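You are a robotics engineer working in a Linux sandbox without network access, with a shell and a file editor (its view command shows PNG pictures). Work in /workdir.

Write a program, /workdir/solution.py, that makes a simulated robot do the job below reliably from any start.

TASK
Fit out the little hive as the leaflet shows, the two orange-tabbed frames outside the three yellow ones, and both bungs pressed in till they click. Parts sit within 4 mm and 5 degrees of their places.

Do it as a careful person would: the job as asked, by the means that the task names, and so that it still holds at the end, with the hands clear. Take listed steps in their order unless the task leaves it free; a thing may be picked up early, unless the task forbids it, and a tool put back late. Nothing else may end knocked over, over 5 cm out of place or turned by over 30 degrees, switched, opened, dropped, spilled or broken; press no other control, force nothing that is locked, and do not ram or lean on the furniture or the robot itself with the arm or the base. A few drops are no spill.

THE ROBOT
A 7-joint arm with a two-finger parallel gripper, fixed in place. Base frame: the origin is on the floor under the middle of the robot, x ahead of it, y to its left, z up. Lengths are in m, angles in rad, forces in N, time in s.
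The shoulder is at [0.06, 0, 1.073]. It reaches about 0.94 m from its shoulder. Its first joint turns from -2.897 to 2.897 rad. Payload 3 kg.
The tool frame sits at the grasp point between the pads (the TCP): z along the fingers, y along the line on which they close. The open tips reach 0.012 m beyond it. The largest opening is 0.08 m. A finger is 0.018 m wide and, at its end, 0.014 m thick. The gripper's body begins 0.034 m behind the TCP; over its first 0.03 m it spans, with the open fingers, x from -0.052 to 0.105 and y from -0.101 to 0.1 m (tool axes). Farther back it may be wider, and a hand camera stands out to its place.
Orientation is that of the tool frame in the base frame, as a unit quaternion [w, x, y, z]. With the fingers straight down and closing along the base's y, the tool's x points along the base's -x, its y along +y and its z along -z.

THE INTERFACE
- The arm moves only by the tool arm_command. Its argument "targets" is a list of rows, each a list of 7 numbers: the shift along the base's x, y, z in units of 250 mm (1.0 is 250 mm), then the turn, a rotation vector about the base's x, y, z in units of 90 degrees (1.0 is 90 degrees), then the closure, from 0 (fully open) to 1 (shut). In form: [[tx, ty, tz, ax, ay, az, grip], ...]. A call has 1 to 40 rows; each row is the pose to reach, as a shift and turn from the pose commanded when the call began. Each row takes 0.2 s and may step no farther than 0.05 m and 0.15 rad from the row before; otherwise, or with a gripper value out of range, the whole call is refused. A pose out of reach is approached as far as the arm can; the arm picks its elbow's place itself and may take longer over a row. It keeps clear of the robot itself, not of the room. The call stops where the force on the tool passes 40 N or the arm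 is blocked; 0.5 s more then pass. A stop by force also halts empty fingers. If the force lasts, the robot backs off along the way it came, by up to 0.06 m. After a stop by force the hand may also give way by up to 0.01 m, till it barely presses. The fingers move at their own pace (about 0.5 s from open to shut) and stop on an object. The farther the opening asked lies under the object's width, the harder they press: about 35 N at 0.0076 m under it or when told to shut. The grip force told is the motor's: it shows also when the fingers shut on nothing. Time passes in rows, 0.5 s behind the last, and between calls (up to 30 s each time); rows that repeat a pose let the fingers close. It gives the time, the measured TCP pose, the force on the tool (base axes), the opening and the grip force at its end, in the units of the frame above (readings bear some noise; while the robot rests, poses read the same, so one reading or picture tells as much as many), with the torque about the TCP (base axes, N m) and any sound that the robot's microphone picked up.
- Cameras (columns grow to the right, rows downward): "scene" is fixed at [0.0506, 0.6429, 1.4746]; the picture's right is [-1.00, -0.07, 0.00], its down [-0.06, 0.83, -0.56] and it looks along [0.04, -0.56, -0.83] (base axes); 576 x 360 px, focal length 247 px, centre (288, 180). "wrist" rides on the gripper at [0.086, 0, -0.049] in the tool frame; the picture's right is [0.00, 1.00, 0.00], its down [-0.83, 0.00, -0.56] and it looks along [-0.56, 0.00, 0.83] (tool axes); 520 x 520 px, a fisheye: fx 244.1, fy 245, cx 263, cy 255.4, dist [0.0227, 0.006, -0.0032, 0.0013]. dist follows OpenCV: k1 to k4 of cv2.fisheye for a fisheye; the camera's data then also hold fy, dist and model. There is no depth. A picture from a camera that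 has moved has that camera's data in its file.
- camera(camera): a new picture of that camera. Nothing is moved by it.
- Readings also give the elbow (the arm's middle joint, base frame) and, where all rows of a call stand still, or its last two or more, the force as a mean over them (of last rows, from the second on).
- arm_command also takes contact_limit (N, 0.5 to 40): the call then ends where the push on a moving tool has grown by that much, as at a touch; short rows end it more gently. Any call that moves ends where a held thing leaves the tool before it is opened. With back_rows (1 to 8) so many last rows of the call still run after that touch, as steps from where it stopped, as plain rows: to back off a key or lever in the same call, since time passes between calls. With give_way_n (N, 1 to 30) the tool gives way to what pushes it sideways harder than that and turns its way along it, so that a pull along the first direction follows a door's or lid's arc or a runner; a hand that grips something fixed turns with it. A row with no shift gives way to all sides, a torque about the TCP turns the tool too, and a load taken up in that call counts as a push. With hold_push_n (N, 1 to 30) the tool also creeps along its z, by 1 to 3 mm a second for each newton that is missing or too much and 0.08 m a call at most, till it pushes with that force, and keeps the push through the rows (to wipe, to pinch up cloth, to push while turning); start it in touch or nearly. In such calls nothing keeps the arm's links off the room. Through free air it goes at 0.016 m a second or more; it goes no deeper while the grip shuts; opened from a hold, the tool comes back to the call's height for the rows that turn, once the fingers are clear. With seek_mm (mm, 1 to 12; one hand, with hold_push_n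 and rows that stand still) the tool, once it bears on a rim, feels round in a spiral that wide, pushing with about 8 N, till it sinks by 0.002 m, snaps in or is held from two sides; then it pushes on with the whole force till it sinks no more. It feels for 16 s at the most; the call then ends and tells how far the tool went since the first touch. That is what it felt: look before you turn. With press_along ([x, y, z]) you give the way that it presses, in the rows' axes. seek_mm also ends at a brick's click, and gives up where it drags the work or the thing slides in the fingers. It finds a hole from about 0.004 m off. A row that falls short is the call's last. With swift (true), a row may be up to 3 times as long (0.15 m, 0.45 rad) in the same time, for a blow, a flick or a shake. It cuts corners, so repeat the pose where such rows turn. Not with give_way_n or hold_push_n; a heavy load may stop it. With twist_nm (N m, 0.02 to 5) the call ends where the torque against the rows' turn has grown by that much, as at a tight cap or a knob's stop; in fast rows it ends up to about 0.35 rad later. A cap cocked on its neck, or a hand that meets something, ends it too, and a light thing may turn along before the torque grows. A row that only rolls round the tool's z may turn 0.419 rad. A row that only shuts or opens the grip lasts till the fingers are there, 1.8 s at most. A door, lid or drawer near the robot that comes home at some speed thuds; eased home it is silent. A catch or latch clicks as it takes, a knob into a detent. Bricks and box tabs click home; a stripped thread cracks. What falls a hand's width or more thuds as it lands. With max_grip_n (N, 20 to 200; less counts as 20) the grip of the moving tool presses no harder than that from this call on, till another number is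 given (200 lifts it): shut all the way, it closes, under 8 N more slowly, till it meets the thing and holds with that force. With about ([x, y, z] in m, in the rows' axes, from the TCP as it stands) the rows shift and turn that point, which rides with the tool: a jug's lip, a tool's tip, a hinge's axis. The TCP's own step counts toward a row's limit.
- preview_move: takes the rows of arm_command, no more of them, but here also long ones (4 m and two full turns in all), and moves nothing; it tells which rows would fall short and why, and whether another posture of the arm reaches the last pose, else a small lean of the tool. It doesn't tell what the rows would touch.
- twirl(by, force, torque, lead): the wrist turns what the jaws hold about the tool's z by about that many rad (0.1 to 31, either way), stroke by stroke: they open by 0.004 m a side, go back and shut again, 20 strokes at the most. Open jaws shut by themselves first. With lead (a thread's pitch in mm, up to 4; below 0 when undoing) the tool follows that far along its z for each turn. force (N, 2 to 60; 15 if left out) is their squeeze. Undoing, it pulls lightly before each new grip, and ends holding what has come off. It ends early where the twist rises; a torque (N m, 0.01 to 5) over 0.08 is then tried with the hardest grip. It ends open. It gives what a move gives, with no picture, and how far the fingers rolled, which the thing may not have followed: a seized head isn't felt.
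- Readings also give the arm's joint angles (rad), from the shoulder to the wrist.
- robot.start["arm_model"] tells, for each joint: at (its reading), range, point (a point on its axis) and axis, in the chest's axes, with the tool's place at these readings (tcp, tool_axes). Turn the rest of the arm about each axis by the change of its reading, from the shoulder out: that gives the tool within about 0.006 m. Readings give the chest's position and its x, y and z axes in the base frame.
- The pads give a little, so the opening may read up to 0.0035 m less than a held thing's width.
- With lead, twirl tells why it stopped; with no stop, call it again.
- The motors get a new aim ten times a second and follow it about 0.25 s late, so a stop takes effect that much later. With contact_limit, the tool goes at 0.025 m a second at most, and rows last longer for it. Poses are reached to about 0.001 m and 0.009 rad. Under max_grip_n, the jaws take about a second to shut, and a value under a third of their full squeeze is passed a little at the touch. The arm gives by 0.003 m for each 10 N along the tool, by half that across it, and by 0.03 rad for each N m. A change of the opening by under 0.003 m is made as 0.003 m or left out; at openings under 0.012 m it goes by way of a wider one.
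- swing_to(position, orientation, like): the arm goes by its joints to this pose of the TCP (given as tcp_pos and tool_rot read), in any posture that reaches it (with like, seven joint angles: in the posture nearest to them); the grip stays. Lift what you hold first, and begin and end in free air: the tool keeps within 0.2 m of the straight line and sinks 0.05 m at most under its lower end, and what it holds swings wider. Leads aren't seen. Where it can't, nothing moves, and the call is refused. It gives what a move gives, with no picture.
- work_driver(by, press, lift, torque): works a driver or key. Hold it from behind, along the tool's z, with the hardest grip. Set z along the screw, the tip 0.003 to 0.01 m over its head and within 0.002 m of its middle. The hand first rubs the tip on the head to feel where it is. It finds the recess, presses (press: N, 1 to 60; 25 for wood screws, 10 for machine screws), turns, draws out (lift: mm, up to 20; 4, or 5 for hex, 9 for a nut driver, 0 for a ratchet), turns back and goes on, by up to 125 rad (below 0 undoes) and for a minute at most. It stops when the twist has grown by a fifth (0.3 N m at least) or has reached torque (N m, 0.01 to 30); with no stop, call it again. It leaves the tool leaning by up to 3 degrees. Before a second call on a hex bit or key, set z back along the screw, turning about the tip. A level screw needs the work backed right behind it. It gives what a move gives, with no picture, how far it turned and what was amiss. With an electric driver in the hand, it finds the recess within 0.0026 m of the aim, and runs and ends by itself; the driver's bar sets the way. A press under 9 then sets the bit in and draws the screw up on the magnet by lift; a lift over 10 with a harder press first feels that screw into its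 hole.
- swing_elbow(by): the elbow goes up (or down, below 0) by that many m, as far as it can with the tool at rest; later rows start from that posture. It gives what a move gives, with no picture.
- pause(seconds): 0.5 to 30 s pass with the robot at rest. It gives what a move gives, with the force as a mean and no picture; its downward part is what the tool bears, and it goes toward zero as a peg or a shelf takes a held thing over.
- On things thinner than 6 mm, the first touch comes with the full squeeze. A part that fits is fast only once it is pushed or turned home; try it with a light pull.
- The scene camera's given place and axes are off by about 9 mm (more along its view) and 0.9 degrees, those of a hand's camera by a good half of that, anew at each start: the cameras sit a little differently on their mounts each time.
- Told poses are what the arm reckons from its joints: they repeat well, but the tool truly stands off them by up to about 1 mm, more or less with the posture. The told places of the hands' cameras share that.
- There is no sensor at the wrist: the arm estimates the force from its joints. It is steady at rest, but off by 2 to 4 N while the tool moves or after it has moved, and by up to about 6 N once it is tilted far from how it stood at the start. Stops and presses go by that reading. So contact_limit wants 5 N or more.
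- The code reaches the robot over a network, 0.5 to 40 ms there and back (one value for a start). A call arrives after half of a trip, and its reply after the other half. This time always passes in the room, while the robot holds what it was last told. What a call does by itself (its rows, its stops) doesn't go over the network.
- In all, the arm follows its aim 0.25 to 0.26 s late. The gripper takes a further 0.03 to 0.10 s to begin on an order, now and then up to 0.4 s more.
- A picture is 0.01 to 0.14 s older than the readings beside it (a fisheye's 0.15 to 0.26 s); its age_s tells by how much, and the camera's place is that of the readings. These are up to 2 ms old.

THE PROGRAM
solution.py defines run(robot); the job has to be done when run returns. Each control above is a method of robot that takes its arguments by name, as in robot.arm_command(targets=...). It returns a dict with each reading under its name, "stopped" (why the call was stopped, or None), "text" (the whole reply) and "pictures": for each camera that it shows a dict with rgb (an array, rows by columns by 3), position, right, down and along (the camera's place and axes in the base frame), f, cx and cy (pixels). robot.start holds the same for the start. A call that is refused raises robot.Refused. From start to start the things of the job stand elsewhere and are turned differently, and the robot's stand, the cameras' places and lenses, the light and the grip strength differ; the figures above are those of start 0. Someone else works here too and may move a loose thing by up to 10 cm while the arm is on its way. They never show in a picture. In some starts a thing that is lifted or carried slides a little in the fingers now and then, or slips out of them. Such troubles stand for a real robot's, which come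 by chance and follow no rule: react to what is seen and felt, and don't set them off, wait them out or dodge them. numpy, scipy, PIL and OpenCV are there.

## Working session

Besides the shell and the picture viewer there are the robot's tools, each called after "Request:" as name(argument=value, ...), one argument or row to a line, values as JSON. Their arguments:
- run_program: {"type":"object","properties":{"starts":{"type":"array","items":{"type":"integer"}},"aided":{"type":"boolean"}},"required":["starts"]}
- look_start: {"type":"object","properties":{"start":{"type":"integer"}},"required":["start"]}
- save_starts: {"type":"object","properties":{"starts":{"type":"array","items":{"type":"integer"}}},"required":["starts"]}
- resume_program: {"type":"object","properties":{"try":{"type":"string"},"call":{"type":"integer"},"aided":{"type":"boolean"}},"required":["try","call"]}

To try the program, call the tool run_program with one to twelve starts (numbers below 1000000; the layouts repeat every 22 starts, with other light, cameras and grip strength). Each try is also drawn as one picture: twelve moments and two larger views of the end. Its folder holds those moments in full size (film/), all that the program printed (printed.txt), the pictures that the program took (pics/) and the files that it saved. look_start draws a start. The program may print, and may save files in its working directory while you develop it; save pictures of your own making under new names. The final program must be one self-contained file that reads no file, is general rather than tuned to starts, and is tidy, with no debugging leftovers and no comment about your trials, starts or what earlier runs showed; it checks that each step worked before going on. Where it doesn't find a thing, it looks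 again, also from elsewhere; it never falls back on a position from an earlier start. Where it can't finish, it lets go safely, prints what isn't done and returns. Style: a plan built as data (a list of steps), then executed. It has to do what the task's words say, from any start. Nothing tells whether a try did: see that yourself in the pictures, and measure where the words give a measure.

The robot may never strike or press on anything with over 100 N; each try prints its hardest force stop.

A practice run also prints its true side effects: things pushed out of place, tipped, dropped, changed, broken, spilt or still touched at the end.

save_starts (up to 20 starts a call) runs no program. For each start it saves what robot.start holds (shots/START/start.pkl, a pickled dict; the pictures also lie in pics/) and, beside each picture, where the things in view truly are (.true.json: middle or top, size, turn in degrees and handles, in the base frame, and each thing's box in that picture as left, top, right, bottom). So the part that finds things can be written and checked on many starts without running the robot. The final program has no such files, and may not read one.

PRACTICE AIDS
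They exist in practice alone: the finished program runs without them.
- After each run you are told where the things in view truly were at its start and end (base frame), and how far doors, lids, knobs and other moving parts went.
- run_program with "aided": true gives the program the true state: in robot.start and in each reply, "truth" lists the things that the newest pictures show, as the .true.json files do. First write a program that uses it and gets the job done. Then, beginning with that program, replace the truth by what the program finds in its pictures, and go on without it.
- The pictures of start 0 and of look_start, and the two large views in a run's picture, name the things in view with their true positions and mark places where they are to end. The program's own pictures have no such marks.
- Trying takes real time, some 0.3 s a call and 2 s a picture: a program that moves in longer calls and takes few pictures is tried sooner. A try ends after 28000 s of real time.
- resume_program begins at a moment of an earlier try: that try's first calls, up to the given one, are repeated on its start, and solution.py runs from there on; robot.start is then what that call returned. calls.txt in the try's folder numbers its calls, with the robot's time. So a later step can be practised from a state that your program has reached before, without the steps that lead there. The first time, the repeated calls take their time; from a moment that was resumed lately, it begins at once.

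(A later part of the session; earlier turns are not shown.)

```bash
cd /workdir; cat src/h_job.py src/i_plan.py
```

```text
# ---------------------------------------------------------------- doing a step

ATTEMPTS = 14
INSERTIONS = 12
# What is tried in turn while a part meets something on its way in: shifts (mm) and a turn (degrees) at the seat.
NUDGES = [(0, 0, 0), (0, 0, 0), (0, 1.4, 0), (0, -1.4, 0), (-1.6, 0, 0), (1.6, 0, 0), (0, 0, 0.6), (0, 0, -0.6),
          (2, 2, 0), (-2, -2, 0), (2, -2, 0), (-2, 2, 0)]


def away_from_touch(shape, seat, tipping):
    """A part that meets a rim is tipped up on that side.  The level direction away from there, if the tipping shows."""
    axis = seat[:3, :3] @ rotvec(tipping)
    away = np.array([axis[1], -axis[0], 0])
    return unit(away) if np.ptp(apply(seat, shape.corners) @ away) > 3.6 * MM else None


class Job:
    """Takes, carries and fits the parts, and checks each of these."""

    def __init__(self, robot, plan):
        self.arm = Arm(robot)
        self.bench = Bench(self.arm)
        self.planner = Planner(self.bench)
        self.plan, self.done = plan, {}
        self.taken = self.way = self.origin = None

    def todo(self):
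        return [step for step in self.plan if step not in self.done]

    def base(self, step):
        return self.bench.named(step.base)[0]

    def do(self, step):
        """Carry out a step, unless earlier ones turn out to want doing again."""
        log("==", step.words, self.arm.reply["time_s"]) #DEV
        if step.covers and not self.review():
            return
        for _ in range(ATTEMPTS):
            thing, way = self.choose(step)
            log("  way", thing.name, way.final, way.drag, lean_of(thing.pose @ way.grip.pose) / DEG, lean_of(way.goal @ way.grip.pose) / DEG, way.grip.width / MM, way.opening / MM, way.goal[:3, 3] / MM, np.arccos(way.goal[2, 2].clip(-1, 1)) / DEG, way.grip in thing.kind.grips) #DEV
            try:
                self.bring(thing, way, step)
            except Trouble as trouble:
                print(f"{step.words}: {trouble}")
                log("  TROUBLE", trouble) #DEV
                self.recover(thing)
                if thing.name == step.part and not step.press and self.near_seat(thing, step):
                    self.check(thing, step)
            if step in self.done:
                return
        raise Trouble(f"no success in {ATTEMPTS} attempts")

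    def choose(self, step):
        """The next thing to move, and how.  If the hive has to move, it had best do so before it is covered."""
        bench, todo = self.bench, self.todo()
        way = self.planner.hive_move(todo if step.covers else [step], todo)
        if way:
            return bench.hive, way
        for look_again in (False, True):
            loose = [thing for thing in bench.named(step.part) if not thing.fitted]
            if not loose:
                loose = [Thing(step.part, bench.hive.pose)]
                bench.find_again(loose[0])
                bench.things += loose
            elif look_again:
                self.planner.failures.clear()
                thing = self.taken if self.taken in loose else loose[0]
                bench.find_again(thing)
                self.locate_neighbours(thing)
            ways = [(thing, way) for thing in loose for way in [self.planner.next_move(thing, step)] if way]
            if ways:
                return min(ways, key=lambda pair: (pair[0] is not self.taken, not pair[1].final, pair[1].cost))
        for thing in loose:
            way = self.planner.coaxing(thing)
            if way:
                return thing, way
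        raise Trouble(f"there is no way to bring the {step.part} to its place")

    def bring(self, thing, way, step):
        """Move the thing that way, unless a last look shows that the way has to be planned anew."""
        base, measured = self.base(step), way.final and step.blind
        on_top = thing.middle[2] > apply(base.pose, base.shape.high)[2]
        if measured and not (self.measure(base, on_top) and self.measure(thing)):
            return
        if not self.hover(thing, way, 3 * MM if measured else 0):
            return
        if not way.grip.width:
            return self.coax(thing, way)
        self.take(thing, way)
        if way.final:
            self.put_in(thing, way, step)
            if not self.check(thing, step):
                raise Trouble(f"the {thing.name} does not sit in its place")
        else:
            (self.drag if way.drag else self.put_down)(thing, way)
            self.locate(thing)

    def locate(self, thing):
        if not self.bench.confirm(thing, [self.bench.look_at(thing)]):
            self.bench.find_again(thing)

    def locate_neighbours(self, thing):
        """A thing that fell may have pushed others aside."""
        for other in self.bench.things:
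            if other is not thing and other.kind.grips and not other.fitted \
                    and gap((thing.shape, thing.pose), (other.shape, other.pose), 50 * MM) < 50 * MM:
                try:
                    self.locate(other)
                except Trouble as trouble:
                    print(trouble)

    def measure(self, thing, covered=False):
        """Get the thing's pose as exactly as can be.  False if it had to be looked for; a covered thing never is."""
        if self.bench.confirm(thing, self.bench.look_around(thing), 2.5 * MM) or covered:
            return True
        self.bench.find_again(thing)
        return False

    def hover(self, thing, way, slack):
        """Go above the grip, and see whether the thing is still where the way was planned from."""
        arm, bench, planned = self.arm, self.bench, thing.pose
        arm.asked = way.opening
        over = bench.above(raised(thing.pose @ way.grip.pose, 50 * MM))
        bench.go_to(over)
        if not bench.confirm(thing, [bench.look()], slack=slack):
            self.locate(thing)
        if not thing.kind.same(planned, thing.pose, 8 * MM, 8 * DEG):
            return False
        thing.pose = thing.kind.nearest(thing.pose, planned)
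        if apart(arm.tool, over)[0] > 5 * MM:
            bench.go_to(over)
        return True

    def take(self, thing, way):
        arm, bench, grip = self.arm, self.bench, way.grip
        tool = thing.pose @ grip.pose
        self.taken, self.way, self.origin = thing, way, thing.pose
        arm.settle(raised(tool, arm.tool[2, 3] - tool[2, 3]))
        if arm.lower(tool, 25 * MM) > 3 * MM:
            log("   met at", off(tool, arm.tool), arm.reply["force"], arm.reply["wrist_torque"]) #DEV
            self.planner.failures.append(tool)
            raise Trouble(f"the hand met something on its way to the {thing.name}")
        if thing.kind.long and lengthwise(thing.shape, thing.pose, bench.look()) > 9 * MM:
            self.planner.failures.append(tool)
            raise Trouble(f"the {thing.name} is no longer where it was")
        arm.set_opening(0.0 if grip.square else grip.width - 2.5 * MM)
        log("   grip", arm.opening / MM, arm.reply["grip_force"], off(tool, arm.tool)) #DEV
        if not self.holds() or arm.opening > grip.width + 3 * MM:
            arm.set_opening(way.opening)
            self.planner.failures.append(tool)
            raise Trouble(f"the fingers missed the {thing.name}")
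        bench.held, bench.in_hand = thing, inv(grip.pose)
        out = self.planner.way_out(thing, hand_parts(tool, grip.width))
        if out is not None:
            log("   out", out[:3, 3] / MM) #DEV
            arm.feel(out @ arm.tool, 15.0)
            self.must_hold()

    def carry_over(self, goal):
        """Bring the held thing straight above the goal, and look at it there."""
        self.bench.go_to(self.bench.above(raised(goal @ inv(self.bench.in_hand), 20 * MM)))
        self.must_hold()
        return self.bench.look()

    def holds(self):
        return self.arm.opening > max(self.way.grip.width - 5 * MM, 1.2 * MM)

    def must_hold(self):
        if not self.holds():
            raise Trouble(f"the {self.bench.held.name} slipped out of the fingers")

    def sink(self, goal, gently, beyond):
        """Lower the held thing to the goal, and a little beyond if it isn't borne there.  Returns the height left."""
        arm, tool = self.arm, goal @ inv(self.bench.in_hand)
        arm.settle(raised(tool, arm.tool[2, 3] - tool[2, 3]))
        left = arm.lower(raised(tool, -beyond), gently + beyond) - beyond
        self.must_hold()
        return left

    def release(self):
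        """Open as far as there is room, and rise."""
        arm, bench, thing = self.arm, self.bench, self.bench.held
        grip = Grip(inv(bench.in_hand), self.way.grip.width, 0)
        bench.moved(thing, arm.tool @ bench.in_hand)
        bench.held = None
        arm.set_opening(self.planner.opening(thing, thing.pose, grip, MARGINS[1:]) or grip.width + 2.5 * MM)
        arm.move(raised(arm.tool, 25 * MM), 0.01)
        self.rise()

    def rise(self):
        self.arm.move(self.bench.above(self.arm.tool), rest=2)

    def put_down(self, thing, way):
        self.carry_over(way.goal)
        left = self.sink(way.goal, 15 * MM, 1.0 * MM)
        log("   put down", left / MM) #DEV
        if left > 6 * MM:
            raise Trouble(f"something is in the way of the {thing.name}")
        self.release()
        self.bench.moved(thing, way.rest)

    def drag(self, thing, way):
        arm, start, goal = self.arm, self.arm.tool, way.goal
        tool = goal @ inv(thing.pose) @ start
        distance, angle = apart(start, tool)
        count = int(max(distance / (4.5 * MM), angle / (1.5 * DEG))) + 2
        path = [pose @ inv(thing.pose) @ start for pose in poses_between(thing.pose, goal, count)[1:]]
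        arm.run(path + [tool] * 2, contact_limit=22.0)
        log("   dragged", off(tool, arm.tool), arm.reply["force"], arm.opening / MM) #DEV
        self.bench.in_hand = inv(start) @ thing.pose
        self.release()
        level = turned_up(thing.pose, goal[2, :3], thing.shape.middle)
        self.bench.moved(thing, grounded(thing.shape, level, self.bench.table))

    def coax(self, thing, way):
        """Press the shut fingers on the thing, and draw it along."""
        arm, tool = self.arm, thing.pose @ way.grip.pose
        arm.set_opening(0.0)
        arm.settle(raised(tool, arm.tool[2, 3] - tool[2, 3]))
        left = arm.lower(raised(tool, -12 * MM), 25 * MM)
        log("   coax touch", left / MM, arm.reply["force"]) #DEV
        if left < 16 * MM:
            path = poses_between(arm.tool, way.goal @ inv(thing.pose) @ arm.tool, 37)
            arm.run([arm.tool] * 3 + path, hold_push_n=18.0 if thing.big else 6.0, press_along=[0, 0, -1])
            log("   coaxed", off(way.goal @ way.grip.pose, arm.tool), arm.reply["force"]) #DEV
        arm.move(raised(arm.tool, 25 * MM), 0.01)
        self.let_go()
        arm.set_opening(0.08)
        self.bench.moved(thing, way.goal)
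        self.locate(thing)

    def put_in(self, thing, way, step):
        bench = self.bench
        base = self.base(step)
        seat = inv(base.pose) @ way.goal
        fall = (seat - step.seat)[2, 3]
        self.arm.clicked = False
        nudges, nudge = iter(NUDGES), None
        for _ in range(INSERTIONS):
            before = bench.in_hand
            view = self.carry_over(base.pose @ seat)
            away = None if nudge is None else away_from_touch(thing.shape, seat, inv(before) @ bench.in_hand)
            nudge = np.array(next(nudges), float) if away is None else nudge + 0.9 * away
            if not step.blind and not self.sight(base, view):
                continue
            goal = base.pose @ at(*nudge[:2], 0) @ seat @ turn(z=nudge[2] * DEG)
            hand = hand_parts(goal @ inv(bench.in_hand), way.grip.width - 2 * MM)
            if not bench.load_shows or bench.room(hand, thing) < -2.5 * MM:
                raise Trouble(f"the {thing.name} has shifted too far in the fingers")
            free = step.entry - fall + 4 * MM
            if step.aside and self.sink(raised(goal, free) @ shift(y=-step.aside), 0, 0) > 3 * MM:
                continue
            left = self.sink(goal, free, 0.0 if fall > MM else 2 * MM)
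            log("   left", nudge, left / MM, self.arm.reply["force"], self.arm.reply["wrist_torque"]) #DEV
            if step.blind and left > 3 * MM: keep = bench.in_hand; bench.look(); log("   goal", goal[:3, 3] / MM, heading(goal) / DEG); bench.in_hand = keep #DEV
            if step.press and left < 10 * MM:
                self.arm.press()
                left = (self.arm.tool @ bench.in_hand - goal)[2, 3]
                log("   pressed", left / MM, self.arm.clicked) #DEV
            if left < step.home or step.press and self.arm.clicked:
                return self.release()
        raise Trouble(f"the {thing.name} does not go in")

    def sight(self, base, view):
        """Correct the pose of what takes the part.  False if it had to be looked for."""
        hive = self.bench.hive
        if any(self.bench.confirm(thing, [view], 3 * MM) for thing in dict.fromkeys([base, hive])):
            return True
        self.bench.find_again(hive)
        return False

    def near_seat(self, thing, step):
        return thing.kind.same(thing.pose, self.base(step).pose @ step.seat, 5 * MM, 6 * DEG)

    def sits(self, thing, step, views):
        """Whether the views show the thing in the step's seat."""
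        kind = thing.kind
        seat = kind.nearest(self.base(step).pose @ step.seat, thing.pose)
        spread = np.array([1.5 * DEG, 1.5 * DEG, 1.5 * DEG * (not kind.round), 1.5 * MM, 1.5 * MM, 3 * MM])
        pose, share = fit(kind.shape, seat, views, seat @ shift(*kind.shape.middle), spread, self.bench.screens(thing))
        log("   sits", thing.name, share, off(seat, pose)) #DEV
        sunk = np.clip((seat - pose)[2, 3], 0, 3 * MM)
        thing.pose = seat
        return share > 0.35 and kind.same(raised(pose, sunk), seat, 3.5 * MM, 4.5 * DEG)

    def check(self, thing, step):
        """See that the part sits in its place; if the first look doesn't show that, look from the best place."""
        bench, views = self.bench, []
        thing.pose = thing.kind.nearest(self.base(step).pose @ step.seat, thing.pose)
        for from_here in (not step.fall, False):
            views.append(bench.look() if from_here else bench.look_at(thing, upright=True, unlike=views))
            if not step.blind:
                bench.confirm(self.base(step), views, 2 * MM)
            if self.sits(thing, step, views):
                self.done[step], thing.fitted = thing, True
                return True
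        return False

    def review(self):
        """Before the hive is covered: whether all its parts still sit.  The steps of the others are to do again."""
        bench, count = self.bench, len(self.done)
        views = bench.look_around(bench.hive)
        if not bench.confirm(bench.hive, views):
            bench.find_again(bench.hive)
            views = bench.look_around(bench.hive)
        for step, thing in list(self.done.items()):
            if not self.sits(thing, step, views) and not self.check(thing, step):
                print(f"{step.words}: the {thing.name} has left its place")
                del self.done[step]
                thing.fitted = False
                bench.find_again(thing)
        return len(self.done) == count

    def put_back(self):
        """Lower the held thing to where it was taken, as level as the arm can; else right where it is."""
        arm, bench = self.arm, self.bench
        tools = poses_between(self.origin @ inv(bench.in_hand), self.origin @ self.way.grip.pose, 6)
        goal = tools[arm.reach.solve(tools)[1].argmax()] @ bench.in_hand
        try:
            self.carry_over(goal)
        except Trouble:
            self.must_hold()
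            goal = grounded(bench.held.shape, arm.tool @ bench.in_hand, bench.table)
        self.sink(goal, 0.1, 1.0 * MM)

    def let_go(self):
        """Put back what the hand still holds, and rise with open fingers."""
        arm, bench = self.arm, self.bench
        if bench.held and self.holds() and not self.way.drag:
            try:
                self.put_back()
            except Trouble as trouble:
                print(f"On the way back: {trouble}")
        if bench.held and self.holds():
            self.release()
        elif bench.held:
            bench.moved(bench.held, arm.tool @ bench.in_hand)
            bench.held = None
        self.rise()
        arm.asked = 0.08

    def recover(self, thing):
        """After trouble: free the hand and find out where the thing is now."""
        self.let_go()
        self.bench.find_again(thing, [self.origin] if thing is self.taken else [])

    def stand_clear(self):
        self.let_go()
        self.arm.move(raised(self.arm.tool, 50 * MM))


# ---------------------------------------------------------------- the job

@dataclass(eq=False)
class Step:
    """One part and its seat in the frame of the thing that takes it.

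    entry: how high above its seat the part is free.  blind: the part hides its seat from the camera.
    lean: how far the hand may lean.  aside: how far the part keeps off the wall down to its entry.
    slant: how it leans on its way in.  fall: how far it may slide home by itself.  press: it has to click.
    home: how close to its seat it has to be felt.
    covers: it hides the parts that went in before.  at_need: looser figures, for when there is no way otherwise.
    """
    words: str
    part: str
    base: str
    seat: np.ndarray
    entry: float
    blind: bool = False
    lean: float = 21 * DEG
    aside: float = 0.0
    slant: float = 0.0
    fall: float = 0.0
    home: float = 3 * MM
    press: bool = False
    covers: bool = False
    at_need: dict = field(default_factory=dict)


LEANING = {"lean": 50 * DEG, "fall": 10 * MM}
PLAN = [
    Step("orange frame in slot 1", "orange frame", "hive", at(-93, 0, 26), 82 * MM, at_need=LEANING),
    Step("orange frame in slot 5", "orange frame", "hive", at(23, 0, 26), 82 * MM, at_need=LEANING),
    Step("yellow frame in slot 2", "yellow frame", "hive", at(-64, 0, 26), 82 * MM, at_need=LEANING),
    Step("yellow frame in slot 3", "yellow frame", "hive", at(-35, 0, 26), 82 * MM, at_need=LEANING),
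    Step("yellow frame in slot 4", "yellow frame", "hive", at(-6, 0, 26), 82 * MM, at_need=LEANING),
    Step("grid beside the frames", "grid", "hive", at(47.5, 0, 20), 88 * MM, at_need=LEANING),
    Step("feeder behind the grid", "feeder", "hive", at(82.4, 0, 68), 40 * MM),
    Step("float in the feeder", "float", "feeder", at(0, 0, 4), 38 * MM, home=10 * MM),
    Step("gate in front of the entrance", "gate", "hive", at(0, -70.3, 14), 39 * MM,
         lean=41 * DEG, aside=8 * MM, slant=2.5 * DEG, fall=20 * MM, at_need={"lean": 56 * DEG}),
    Step("crown board on the hive", "crown board", "hive", at(0, 0, 122), 12 * MM, blind=True, covers=True),
    Step("first bung pressed in", "bung", "crown board", at(-70, 0, 1), 10 * MM, press=True),
    Step("second bung pressed in", "bung", "crown board", at(70, 0, 1), 10 * MM, press=True),
    Step("roof on top", "roof", "hive", at(0, 0, 118), 38 * MM, blind=True, lean=41 * DEG),
]


def run(robot):
    job = Job(robot, PLAN)
    try:
        job.bench.survey()
        for _ in range(2 * len(PLAN)):
            if job.todo():
                import pickle; pickle.dump(dict(things=[(t.name, t.pose, t.fitted) for t in job.bench.things], mount=job.bench.mount, table=job.bench.table, rgb=job.bench.table_rgb, ground=job.bench.ground, time=job.arm.reply["time_s"], asked=job.arm.asked, reach=job.arm.reach.__dict__), open(f"state{PLAN.index(job.todo()[0])}.pkl", "wb")) #DEV
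                job.do(job.todo()[0])
    except Trouble as trouble:
        print(f"Stopped: {trouble}.")
    try:
        job.stand_clear()
    except Trouble as trouble:
        print(f"The hand could not stand clear: {trouble}.")
    print(f"Not done: {'; '.join(step.words for step in job.todo())}." if job.todo() else "The hive is fitted out.")
```

```bash
cd /workdir; cat dev/t_75.py; cat dev/resume.py; cat dev/build.py; cat dev/verdict.py; ls; ls runs 2>/dev/null | tail -30
```

```text
import sys;sys.path.insert(0,'/workdir/dev')
from t_moved import *
st=pickle.load(open('runs/035_start75/state12.pkl','rb'))
b=bench(75%22);b.things=[Thing(*t) for t in st['things']];b.table=st['table'];b.ground=st['ground'];b.arm.reach.__dict__.update(st['reach'])
r=b.named('roof')[0];r.pose=shift(.728,.6855,b.table)@turn(z=-71*DEG)
w=Planner(b).coaxing(r);print((w.goal-r.pose)[:3,3],w.grip.pose[:3,3],lean_of(r.pose@w.grip.pose)/DEG)
print(route(b,12))
"""usage: resume.py RUN STEP -> builds solution.py that goes on from that step; prints try and call"""
import sys,glob,pickle,base64,subprocess
d='/workdir/runs/'+sys.argv[1];n=int(sys.argv[2]);last=int(sys.argv[3]) if len(sys.argv)>3 else 99
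st=pickle.load(open(f'{d}/state{n}.pkl','rb'))
calls=[l.split() for l in open(d+'/calls.txt')]
call=max(int(c[0]) for c in calls if float(c[1])<=st['time']+0.06)
import numpy as np
def plain(x):
    if isinstance(x,np.ndarray): return ('A',x.tolist())
    if isinstance(x,dict): return {k:plain(v) for k,v in x.items()}
    if isinstance(x,(list,tuple)): return [plain(v) for v in x]
    return x.item() if isinstance(x,np.generic) else x
open('/tmp/extra.py','w').write(f'''
def _un(x):
    if isinstance(x,tuple): return np.array(x[1])
    if isinstance(x,dict): return {{k:_un(v) for k,v in x.items()}}
    if isinstance(x,list): return [_un(v) for v in x]
    return x
ST=_un({plain(st)!r})
Reach.__init__=lambda s,start: s.__dict__.update(ST["reach"])
def _survey(b):
    b.things=[Thing(*t) for t in ST["things"]]
    b.mount,b.table,b.table_rgb,b.ground,b.arm.asked=ST["mount"],ST["table"],ST["rgb"],ST["ground"],ST["asked"]
    b.look()
Bench.survey=_survey
_run=run
def run(robot):
    global PLAN
    if "tool_rot" not in robot.start: robot.start.update(robot.pause(seconds=0.5))
    PLAN=PLAN[{n}:{last}]
    _run(robot)
''')
subprocess.run(['python3','/workdir/dev/build.py','/tmp/extra.py'])
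print(d.split('/')[-1],call)
import glob,sys
src=''.join(open(f).read() for f in sorted(glob.glob('/workdir/src/*.py')))
if 'final' in sys.argv: src=''.join(l for l in src.splitlines(True) if not l.rstrip().endswith('#DEV'))
for a in sys.argv[1:]:
    if a.endswith('.py'): src+='\n\n'+open(a).read()
open('/workdir/solution.py','w').write(src.rstrip()+'\n')
compile(src,'solution.py','exec');print(len(src.splitlines()),'lines')
"""summary of a batch from its logs"""
import sys,glob,re
for d in sorted(glob.glob(f'/workdir/runs/{sys.argv[1]}_start*'),key=lambda d:int(d.split('start')[1])):
    p=open(d+'/printed.txt').read().strip().splitlines()
    try: L=open(d+'/log.txt').read()
    except OSError: L=''
    print(d.split('start')[1],p[-1:][0][:80] if p else '', '| hive drags',L.count('way hive'),'coax',L.count('coax touch'),'misses',len([1 for m in re.findall(r'left \[.*?\] (\S+)',L) if float(m)>10]),'|',[l.split(': ',1)[-1][:40] for l in p[:-1]])
dev
log.txt
pics
runs
shots
solution.py
src
start0
028_start59
029_start62
029_start63
029_start64
029_start65
029_start66
029_start67
029_start68
029_start69
029_start70
029_start71
030_start0
030_start13
030_start6
031_start13
031_start6
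032_start13
033_start13
034_start13
035_start72
035_start73
035_start74
035_start75
035_start76
035_start77
035_start78
035_start79
035_start80
036_start75
037_start75
```

```bash
cd /workdir; cat src/b_models.py; cat runs/036_start75/log.txt | cut -c1-200
```

```text
# ---------------------------------------------------------------- the hand and the kit

PALM = Shape([
    ("hand", np.array([(a * x, b * y, z) for x, y, z in ((18, 96, -34), (22, 101, -42), (32, 101, -106))
                       for a in (-1, 1) for b in (-1, 1)], float)),
    box("hand", (-53, -20), 18, (-82, -45.5)),
    prism("hand", 1, (-14, 14), [(86, -47), (106, -59), (122, -80), (104, -92), (28, -106), (25, -90)]),
    prism("hand", 2, (-150, -106), [(-48, 48), (20, 102), (48, 48), (48, -48), (-50, -85), (-85, -50)]),
    box("hand", 62, 62, (-270, -150))], pitch=6)
FINGER = Shape([
    box("hand", 9, (0, 14), (-6, 12)),
    prism("hand", 0, (-10.5, 10.5), [(3, -6), (14, -6), (26, -22), (26, -34), (3, -34)])], pitch=3)

SPACERS = ((-110, -104), (-82, -75), (-53, -46), (-24, -17), (5, 12), (34, 41), (55, 60), (106, 110))
FRONT_PIECES = [box("wood", 45, (-102, -70), (2, 14)), box("white", (-93, -67), (-70.5, -70), (52, 80))]
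HIVE_FRONT = Shape(FRONT_PIECES)
HIVE_BLOCK = Shape([box("blue", 123, 69, (0, 130))], pitch=20)
HIVE = Shape([
    box("wood", 124, 70, (0, 14)), *FRONT_PIECES,
    *mirrored(0, box("blue", (118, 124), 70, (14, 131)), box("wood", (110, 118), 64, (14, 122)),
              box("metal", (26.5, 33), (-75.5, -70), (14, 50)),
              box("metal", (20, 33), (-78.5, -75.5), (14, 46))),
    *mirrored(1, box("blue", 118, (64, 70), (14, 131)), box("wood", 110, (59, 64), (14, 122)),
              box("wood", 110, (50, 59), (14, 96)),
              *[prism("wood", 1, (50, 59), [(a, 96), (a, 101), ((a + b) / 2, 105.5), (b, 101), (b, 96)])
                for a, b in SPACERS])], pitch=4)
SLOTS = (-93, -64, -35, -6, 23, 47.5, 83)


def frame_shape(tab, wax, thickness):
    return Shape([box("wood", 10, 58, (69.3, 79.7)), box(tab, 4.5, 15, (79.7, 94)),
                  *mirrored(1, box("wood", 7, (39, 45), (0, 69.3))), box("wood", 4.6, 39, (0, 6)),
                  box(wax, thickness / 2, 39, (6, 69.3))])


GRID = Shape([box("grey", 6, 58, (75.3, 85.7)), box("grey", 4.5, 15, (85.7, 100)), box("stripes", 1.5, 47, (0, 75.3))])
FEEDER = Shape([
    box("green", 19, 44, (0, 3)),
    *mirrored(0, box("green", (19, 21.8), 47, (0, 37.5))),
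    *mirrored(1, box("green", 19, (44, 47), (0, 37.5)), box("green", 21.8, (47, 58), (27, 37.5)),
              box("green", 11.8, (44, 50), (37.5, 52)))])
FLOAT = Shape([box("cork", 16.2, 41.5, (0, 12)), rod("cork", (6, 10), (6, 44), (4, 46))], pitch=2.5)
GATE = Shape([
    box("gold", 25.3, (-4, 0), (10, 50)),
    *[box("gold", (x - 2.5, x + 2.5), (-4, 0), (0.7, 10)) for x in (-23, -11.5, 0, 11.5, 23)],
    box("gold", 7.5, (-24, -4), (36, 50)), box("gold", 7.5, (-24, -14), (50, 66))], pitch=2)
CROWN = Shape([box("pine", 117, 63, (0, 8)), rod("cork", (12, 6), (12, 26), (8.5, 29)),
               *[rod("hole", (11, 7.9), (11, 8.1), x=x) for x in (-70, 70)]], pitch=4)
BUNG = Shape([rod("cork", (8.8, 0), (10.3, 2), (10.3, 7)),
              rod("red", (15, 7), (15, 19.5), (14.7, 20.7), (14.1, 21.8), (13, 23))], pitch=2)
ROOF = Shape([
    *mirrored(0, box("blue", (126, 131), 76.5, (0, 30))), *mirrored(1, box("blue", 126, (71.5, 76.5), (0, 30))),
    prism("blue", 0, (-131, 131), [(-76.5, 30), (76.5, 30), (0, 51)]),
    *mirrored(1, prism("slate", 0, (-135, 135), [(0, 51.3), (0, 54.3), (84, 32.5), (84, 29.5)]),
              prism("cork", 0, (-60, 60), [(0, 54.3), (0, 74), (7.7, 74), (7.7, 52.3)]))], pitch=3)
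RACK = Shape([
    *mirrored(1, box("dark", 65, (120, 130), (0, 80))),
    *mirrored(0, box("dark", (51, 65), 120, (62, 80)), box("dark", (60, 65), 118, (80, 85.5)),
              *[box("dark", (51, 60), (y - 4, y + 4), (80, 85.5)) for y in range(-114, 115, 38)])], pitch=4)
HOLDER = Shape([box("dark", 16, 35, (0, 6)), *mirrored(0, box("dark", (2.75, 12), 35, (6, 26)))], pitch=2.5)


def hand_parts(tool, opening):
    return [(PALM, tool), (FINGER, tool @ shift(y=opening / 2)),
            (FINGER, tool @ turn(z=np.pi) @ shift(y=opening / 2))]


def grounded(shape, pose, level=0.0):
    """The pose, raised or lowered till the shape's lowest corner is on the level."""
    return shift(z=level - apply(pose, shape.corners)[:, 2].min()) @ pose


def resting(shape, x=0, y=0):
    """The pose in which the shape, turned by so many degrees, lies on the level z = 0 with its middle over the origin."""
    pose = turn(x * DEG, y * DEG)
    return grounded(shape, shift(*-apply(pose, shape.middle)) @ pose)


@dataclass(eq=False)
class Grip:
    """Where the tool is in a thing's frame, how wide the thing is there, and how little the grip is liked.

    A grip that isn't square to the thing's faces will do for dragging only.  With no width, it presses on the top.
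    """
    pose: np.ndarray
    width: float
    cost: float
    square: bool = True


def pinch(centre, azimuth, width, cost=0.0, backs=(0, 3), leans=range(-180, 180, 15)):
    """The grips that close on this spot along a level line: from all round that line, camera to either side."""
    line = at(*centre) @ turn(z=(azimuth - 90) * DEG)
    return [Grip(line @ turn(y=np.pi + lean * DEG) @ turn(z=side) @ shift(z=-back * MM), width * MM, cost + 0.06 * back)
            for lean in leans for side in (0, np.pi) for back in backs]


def roof_drags():
    """Grips on the roof's handle, rolled over its farther top edge.  They reach where square grips don't."""
    grips = []
    for x, side, roll, lean in itertools.product((0, -48, 48), (-1, 1), (0, 8, 15, 22, 30), range(-40, 41, 10)):
        bite = 14 - 0.28 * roll
        width = (16 + bite * np.sin(roll * DEG)) / np.cos(roll * DEG)
        tip = 9 * abs(np.sin(lean * DEG)) + 12 * np.cos(lean * DEG)
        edge = at(x, 8 * side, 74) @ turn(x=side * roll * DEG)
        grips += [Grip(edge @ grip.pose, grip.width, 0.5 + abs(x) / 150 + roll / 15, square=False)
                  for grip in pinch((0, -side * width / 2, tip - bite), 90, width, 0, (0,), (lean,))]
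    return grips


def odd_grips(shape, count=7000, most=450):
    """Grips on two opposite sides of any of the shape's pieces, from any side: for a thing that has fallen."""
    random = np.random.default_rng(4)
    pad = np.array([(x, 0, z) for x in np.linspace(-8, 8, 6) for z in np.linspace(-5, 11, 6)]) * MM
    grips = []
    for (colour, corners), axis in itertools.product(zip(shape.colours, shape.pieces), range(3)):
        low, high = corners.min(0), corners.max(0)
        width = high[axis] - low[axis]
        if not 5.5 * MM < width < 70 * MM or colour == "comb":
            continue
        line = np.eye(3)[axis] * random.choice([-1, 1], (count, 1))
        along = unit(np.cross(line, random.normal(size=(count, 3))))
        places = np.where(line, (low + high) / 2, random.uniform(low - 8 * MM, high + 8 * MM, (count, 3)))
        poses = np.tile(np.eye(4), (count, 1, 1))
        poses[:, :3] = np.stack([np.cross(line, along), line, along, places], -1)
        one, two = (shape.distance(apply_each(poses, pad + (0, side * (width / 2 - MM), 0))) < 0 for side in (-1, 1))
        bites = (one & two).mean(1)
        fingers = np.vstack([apply(pose, finger.outline) for finger, pose in hand_parts(np.eye(4), width + 3 * MM)[1:]])
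        fitting = (Grip(pose, width, 2 * max(0.6 - bite, 0) + np.linalg.norm(apply(inv(pose), shape.balance)[::2]) / 0.15)
                   for pose, bite in zip(poses, bites)
                   if bite > 0.2 and shape.distance(apply(pose, fingers)).min() > 0.5 * MM
                   and gap((PALM, pose), (shape, np.eye(4))) > 2 * MM)
        grips += itertools.islice(fitting, most)
    return grips


@dataclass
class Kind:
    """A sort of thing.

    colours: what it is told by.  lies: how it is turned when at rest, the handiest way first.  stowed: how it is kept.
    twins: the turns that leave it looking the same.  long: it shows little of how it lies along the fingers' x.
    """
    shape: Shape
    colours: tuple
    grips: list = field(default_factory=list)
    lies: tuple = ((0, 0),)
    stowed: list = field(default_factory=list)
    twins: list = field(default_factory=lambda: [np.eye(4), turn(z=np.pi)])
    round: bool = False
    long: bool = False

    @cached_property
    def rests(self):
        return [resting(self.shape, *angles) for angles in self.lies]

    @cached_property
    def all_grips(self):
        return self.grips + [replace(grip, cost=grip.cost + 0.5) for grip in odd_grips(self.shape)]

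    @cached_property
    def landings(self):
        """The ways to set it down: (rest, tilted pose from which it drops into that rest, cost)."""
        landings = []
        for (rank, rest), twin in itertools.product(enumerate(self.rests), self.twins):
            if not any(np.allclose((rest @ twin)[2], other[2], atol=0.01) for other, _, _ in landings):
                landings.append((rest @ twin, rest @ twin, 0.2 * rank))
                for axis in np.array([(1, 0), (-1, 0), (0, 1), (0, -1)]) * DEG:
                    tilted = [grounded(self.shape, turn(*(axis * angle)) @ rest @ twin) for angle in range(0, 91, 5)]
                    rising = np.diff([apply(pose, self.shape.balance)[2] for pose in tilted]) > 0
                    safe = int(0.62 * np.argmin(np.r_[rising, False]))
                    landings += [(rest @ twin, tilted[k], 0.2 * rank + 0.3 + 0.1 * k) for k in range(2, safe + 1, 2)]
        return landings

    def same(self, a, b, distance, angle):
        """Whether two poses are alike, twins aside."""
        if np.linalg.norm(apply(a, self.shape.middle) - apply(b, self.shape.middle)) > distance:
            return False
        if self.round:
            return a[:3, 2] @ b[:3, 2] > np.cos(angle)
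        return apart(self.nearest(a, b), b)[1] < angle

    def nearest(self, pose, other):
        """The twin of the pose that is turned most like the other."""
        return max((pose @ twin for twin in self.twins), key=lambda twin: np.trace(twin[:3, :3].T @ other[:3, :3]))


def hanging_kind(shape, colours, lies):
    top = shape.high[2] / MM
    return Kind(shape, colours, pinch((0, 0, top - 1.3), 90, 30), lies, [at(0, 0, 104 - top)])


KINDS = {
    "hive": Kind(HIVE, ("blue",), [g for y in (-64.5, 64.5) for g in pinch((0, y, 120), 90, 11, 0, (0,), (-15, 0, 15))],
                 twins=[np.eye(4)]),
    "rack": Kind(RACK, ("dark",)),
    "holder": Kind(HOLDER, ("dark",)),
    "orange frame": hanging_kind(frame_shape("orange", "comb", 14), ("orange", "wood"), ((0, 0), (0, 87.5))),
    "yellow frame": hanging_kind(frame_shape("yellow", "sheet", 2), ("yellow", "wood"), ((0, 0), (0, 87.5))),
    "grid": hanging_kind(GRID, ("grey",), ((0, 86.6),)),
    "feeder": Kind(FEEDER, ("green",),
                   pinch((0, 45.5, 51), 0, 24) + pinch((0, -45.5, 51), 0, 24) + pinch((0, 0, 28), 0, 44),
                   ((0, 0), (0, 90))),
    "float": Kind(FLOAT, ("cork",),
                  [g for azimuth in (0, 45, 90, 135) for g in pinch((0, 0, 39), azimuth, 12, 0.2 * (azimuth != 90), (0, 4, 9))],
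                  ((0, 0), (0, 90), (0, 109))),
    "gate": Kind(GATE, ("gold",),
                 pinch((0, -19, 62), 0, 15, 0, (0, 3, 6), range(-60, 100, 5))
                 + pinch((0, -11, 61.5), 0, 15, 0.3, (0,), (-105, -90, -75))
                 + [g for z in (40, 30, 18) for g in pinch((0, -2, z), 0, 51, (40 - z) / 50, (0, 4))]
                 + [Grip(at(0, 0, 25) @ turn(x=-np.pi / 2) @ g.pose, g.width, g.cost) for g in pinch((0, 0, 0), 90, 50, 0.6)],
                 ((90, 0), (61, 0), (-90, 0)), twins=[np.eye(4)]),
    "crown board": Kind(CROWN, ("pine",),
                        [g for azimuth in (0, 45, 90, 135)
                         for g in pinch((0, 0, 22), azimuth, 24, 0.3 * (azimuth != 0), leans=range(-45, 46, 15))]),
    "bung": Kind(BUNG, ("red",),
                 [g for azimuth in range(0, 180, 10) for g in pinch((0, 0, 21.5), azimuth, 30, 0, (0, 2), range(-180, 180, 10))],
                 ((0, 0), (48.5, 0), (90, 0), (180, 0)), twins=[turn(z=a * DEG) for a in range(0, 360, 40)], round=True),
    "roof": Kind(ROOF, ("slate", "cork"), pinch((0, 0, 68), 90, 16, 0, (0, 2), range(-40, 41, 10)) + roof_drags(),
                 long=True),
}
# Once the crown board is on, the hive is dragged by that board's knob.
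KNOB_GRIPS = pinch((0, 0, 144), 90, 24, 0, (0,), (-15, 0, 15))


== roof on top 757.3
  way roof False True 35.53 35.53 21.71 37.71 [580.0, 580.0, 739.74] 0.0 True
   confirm roof 0.08 0.0 [-0.4, 5.0, 0.0, 0.0, 0.0, 4.1]
   confirm roof 0.14 0.01 [-3.1, 5.7, 0.0, 0.0, 0.0, 0.5]
   search roof [688.42, 688.34, 688.13, 688.12, 687.34, 679.09, 678.97, 226.32] [[729.0, 685.0, 776.0]]
   seen roof 0.71 0.9 [728.33, 685.28, 776.74] 0.0
   search roof [674.3, 674.25, 674.1, 673.91, 673.74, 673.49, 673.48, 530.48] [[729.0, 686.0, 777.0]]
   seen roof 0.73 0.93 [728.79, 685.6, 776.74] 0.0
  way roof False True 40.0 40.0 0.0 16.0 [663.01, 661.66, 739.74] 0.0 False
   confirm roof 0.79 0.88 [-0.6, -0.2, -0.0, -0.0, -0.0, 0.0]
   stop: stopped in row 13: the force on the tool changed by as much as was asked; the commanded pose now lies on the row's line, as far along as the tool got [] [-0.6, -3.0, 1.5] [0.27, 0.2, 0.21]
   coax touch 3.75 [-0.6, -3.0, 1.5]
   coaxed [-23.4, 1.1, 35.7, 0.5, 0.9, 0.0] [11.4, -0.1, 12.9]
   confirm roof 0.2 0.0 [1.7, -2.4, 0.0, 0.0, 0.0, -1.0]
   search roof [668.37, 667.99, 667.85, 667.39, 661.64, 661.16, 661.07, 660.61] [[728.0, 685.0, 776.0]]
   seen roof 0.72 0.95 [727.97, 685.19, 776.74] 0.0
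   search roof [660.1, 659.98, 659.87, 659.54, 659.1, 659.01, 658.99, 262.0] [[728.0, 686.0, 776.0]]
   seen roof 0.74 0.95 [728.51, 685.5, 776.74] 0.0
  way roof False True 20.0 20.0 0.0 16.0 [662.73, 661.56, 739.74] 0.0 False
   confirm roof 0.69 0.91 [0.1, 0.6, 0.0, 0.0, 0.0, -0.1]
   stop: stopped in row 13: the force on the tool changed by as much as was asked; the commanded pose now lies on the row's line, as far along as the tool got [] [-1.5, -1.8, 2.3] [0.32, -0.02, 0.17]
   coax touch 4.78 [-1.5, -1.8, 2.3]
   coaxed [7.9, 1.8, 39.6, -0.4, -1.1, -0.1] [11.7, 1.1, 13.2]
   confirm roof 0.21 0.0 [1.4, -0.9, 0.0, 0.0, 0.0, -1.5]
   search roof [686.23, 685.89, 685.79, 684.62, 677.35, 676.6, 315.37, 310.75] [[727.0, 684.0, 776.0]]
   seen roof 0.73 0.95 [726.65, 683.91, 776.74] 0.0
   search roof [648.08, 647.81, 647.74, 647.67, 647.51, 646.25, 297.78, 279.84] [[727.0, 684.0, 776.0]]
   seen roof 0.73 0.94 [727.22, 684.05, 776.74] 0.0
  way roof False True 20.0 20.0 0.0 16.0 [661.44, 660.11, 739.74] 0.0 False
   confirm roof 0.71 0.9 [-0.1, 0.7, -0.0, -0.0, -0.0, 0.0]
   stop: stopped in row 13: the force on the tool changed by as much as was asked; the commanded pose now lies on the row's line, as far along as the tool got [] [-1.4, -1.1, 2.7] [-0.03, -0.08, 0.02]
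   coax touch 5.05 [-1.4, -1.1, 2.7]
   coaxed [8.6, -3.5, 39.5, 0.2, -1.0, 0.3] [9.3, 1.4, 11.5]
   confirm roof 0.21 0.0 [2.3, -2.1, 0.0, 0.0, 0.0, -0.9]
   search roof [688.11, 687.98, 687.75, 687.57, 686.59, 681.36, 681.28, 424.3] [[727.0, 684.0, 776.0]]
   seen roof 0.73 0.95 [726.33, 683.43, 776.74] 0.0
   search roof [686.37, 686.15, 685.85, 685.72, 685.71, 307.02, 243.01, 237.74] [[727.0, 683.0, 776.0]]
   seen roof 0.75 0.91 [726.8, 683.35, 776.74] 0.0
  way roof False True 20.0 20.0 0.0 16.0 [661.02, 659.41, 739.74] 0.0 False
   confirm roof 0.7 0.91 [-0.1, 0.6, 0.0, -0.0, -0.0, 0.1]
   stop: stopped in row 13: the force on the tool changed by as much as was asked; the commanded pose now lies on the row's line, as far along as the tool got [] [-1.5, -3.7, 2.1] [0.36, 0.01, 0.06]
   coax touch 5.15 [-1.5, -3.7, 2.1]
   coaxed [8.3, -2.9, 39.7, 0.0, -0.6, 0.1] [10.7, 1.8, 13.8]
   confirm roof 0.23 0.0 [2.8, 1.0, 0.0, 0.0, 0.0, -1.8]
   search roof [693.0, 692.88, 692.54, 692.43, 692.02, 688.03, 687.02, 363.39] [[725.0, 681.0, 776.0]]
   seen roof 0.73 0.95 [724.28, 680.92, 776.74] 0.0
   search roof [695.06, 694.92, 694.77, 694.5, 694.32, 694.23, 694.15, 532.0] [[725.0, 681.0, 776.0]]
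   seen roof 0.76 0.93 [724.3, 681.09, 776.74] 0.0
  way roof False True 20.0 20.0 0.0 16.0 [658.52, 657.15, 739.74] 0.0 False
   confirm roof 0.68 0.93 [-0.4, 0.3, -0.0, -0.0, -0.0, 0.0]
   stop: stopped in row 13: the force on the tool changed by as much as was asked; the commanded pose now lies on the row's line, as far along as the tool got [] [-1.6, -2.4, 2.5] [0.21, -0.07, 0.01]
   coax touch 4.12 [-1.6, -2.4, 2.5]
   coaxed [7.8, -3.6, 36.6, 0.0, -1.1, 0.5] [9.2, 1.0, 13.5]
   confirm roof 0.18 0.0 [-0.1, 7.8, 0.0, 0.0, 0.0, -0.9]
   search roof [746.12, 746.02, 745.95, 745.89, 745.51, 745.23, 341.84, 341.74] [[711.0, 677.0, 777.0]]
   seen roof 0.75 0.96 [710.56, 677.09, 776.74] 0.0
   search roof [746.77, 745.61, 745.27, 745.27, 745.09, 743.85, 270.37, 265.58] [[710.0, 677.0, 776.0]]
   seen roof 0.73 0.93 [709.94, 677.01, 776.74] 0.0
  way roof False True 20.0 20.0 0.0 16.0 [644.16, 653.07, 739.74] 0.0 False
   confirm roof 0.69 0.91 [-0.0, 0.2, 0.0, -0.0, -0.0, 0.0]
   stop: stopped in row 13: the force on the tool changed by as much as was asked; the commanded pose now lies on the row's line, as far along as the tool got [] [-1.6, -2.6, 2.1] [0.48, -0.06, -0.07]
   coax touch 5.13 [-1.6, -2.6, 2.1]
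   coaxed [12.2, -0.1, 33.1, -0.2, -0.1, 0.1] [-0.2, -1.3, 0.2]
   confirm roof 0.24 0.0 [2.5, 10.8, 0.0, 0.0, 0.0, -3.5]
   search roof [828.64, 828.52, 828.46, 827.8, 825.49, 824.95, 824.76, 824.32] [[701.0, 668.0, 776.0]]
   seen roof 0.74 0.93 [700.57, 668.09, 776.74] 0.0
  way roof False True 41.41 41.41 21.71 37.71 [580.0, 580.0, 739.74] 0.0 True
   confirm roof 0.84 0.69 [0.1, 0.9, 0.0, 0.0, 0.0, -0.0]
   lengthwise [82.0, 99.0, 109.0, 116.0, 131.0, 144.0, 229.0, 216.0, 113.0, 101.0, 81.0, 74.0, 55.0] 0.04
   grip 20.1 20.1 [0.9, 0.9, -1.1, 0.3, -0.1, -0.0]
   stop: stopped in row 5: the held thing left the tool; the commanded pose is now the measured one [] [-1.4, -2.7, 2.7] [0.14, -0.05, -0.14]
   dragged [16.0, 105.6, 73.5, -0.7, 0.6, 0.3] [-1.4, -2.7, 2.7] 19.4
   confirm roof 0.83 0.71 [0.3, 3.8, -0.0, 0.0, -0.0, -0.1]
  way roof False True 29.39 29.39 20.42 36.42 [580.0, 580.0, 739.74] 0.0 True
   confirm roof 0.82 0.63 [0.3, -0.3, 0.0, 0.0, -0.0, -0.0]
   lengthwise [102.0, 122.0, 140.0, 137.0, 137.0, 157.0, 221.0, 221.0, 143.0, 123.0, 107.0, 92.0, 77.0] 0.87
   grip 19.8 17.5 [-0.1, 0.7, -0.6, 0.4, 0.1, 0.0]
   dragged [0.7, 1.4, -0.9, -0.1, 0.1, 0.3] [3.0, 0.1, 6.6] 19.0
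   confirm roof 0.82 0.7 [1.4, -0.8, 0.0, -0.0, -0.0, 0.0]
  way roof True False 0.0 0.0 16.0 32.0 [698.57, 309.36, 857.74] 0.0 True
   confirm hive 0.79 0.92 [-0.2, -0.1, 0.0, 0.0, 0.0, 0.0]
   confirm roof 0.79 0.6 [0.1, -0.4, 0.0, -0.0, -0.0, 0.0]
   confirm roof 0.82 0.68 [-0.0, -0.3, 0.0, -0.0, -0.0, 0.0]
   lengthwise [-65.0, -47.0, 51.0, 67.0, 112.0, 158.0, 217.0, 168.0, 118.0, 95.0, 91.0, 85.0, 81.0] 1.04
   grip 16.0 42.9 [-0.1, 0.8, -0.6, -0.1, -0.1, -0.1]
   in hand [0.75, 0.67] [-0.5, 1.4, 0.8, 0.0, -0.1, 0.1]
   left [0.0, 0.0, 0.0] 0.81 [-2.8, -0.7, 2.6] [0.55, -0.07, 0.22]
   sits roof 0.79 [-0.4, 0.6, 0.4, 0.0, 0.1, 0.1]
```

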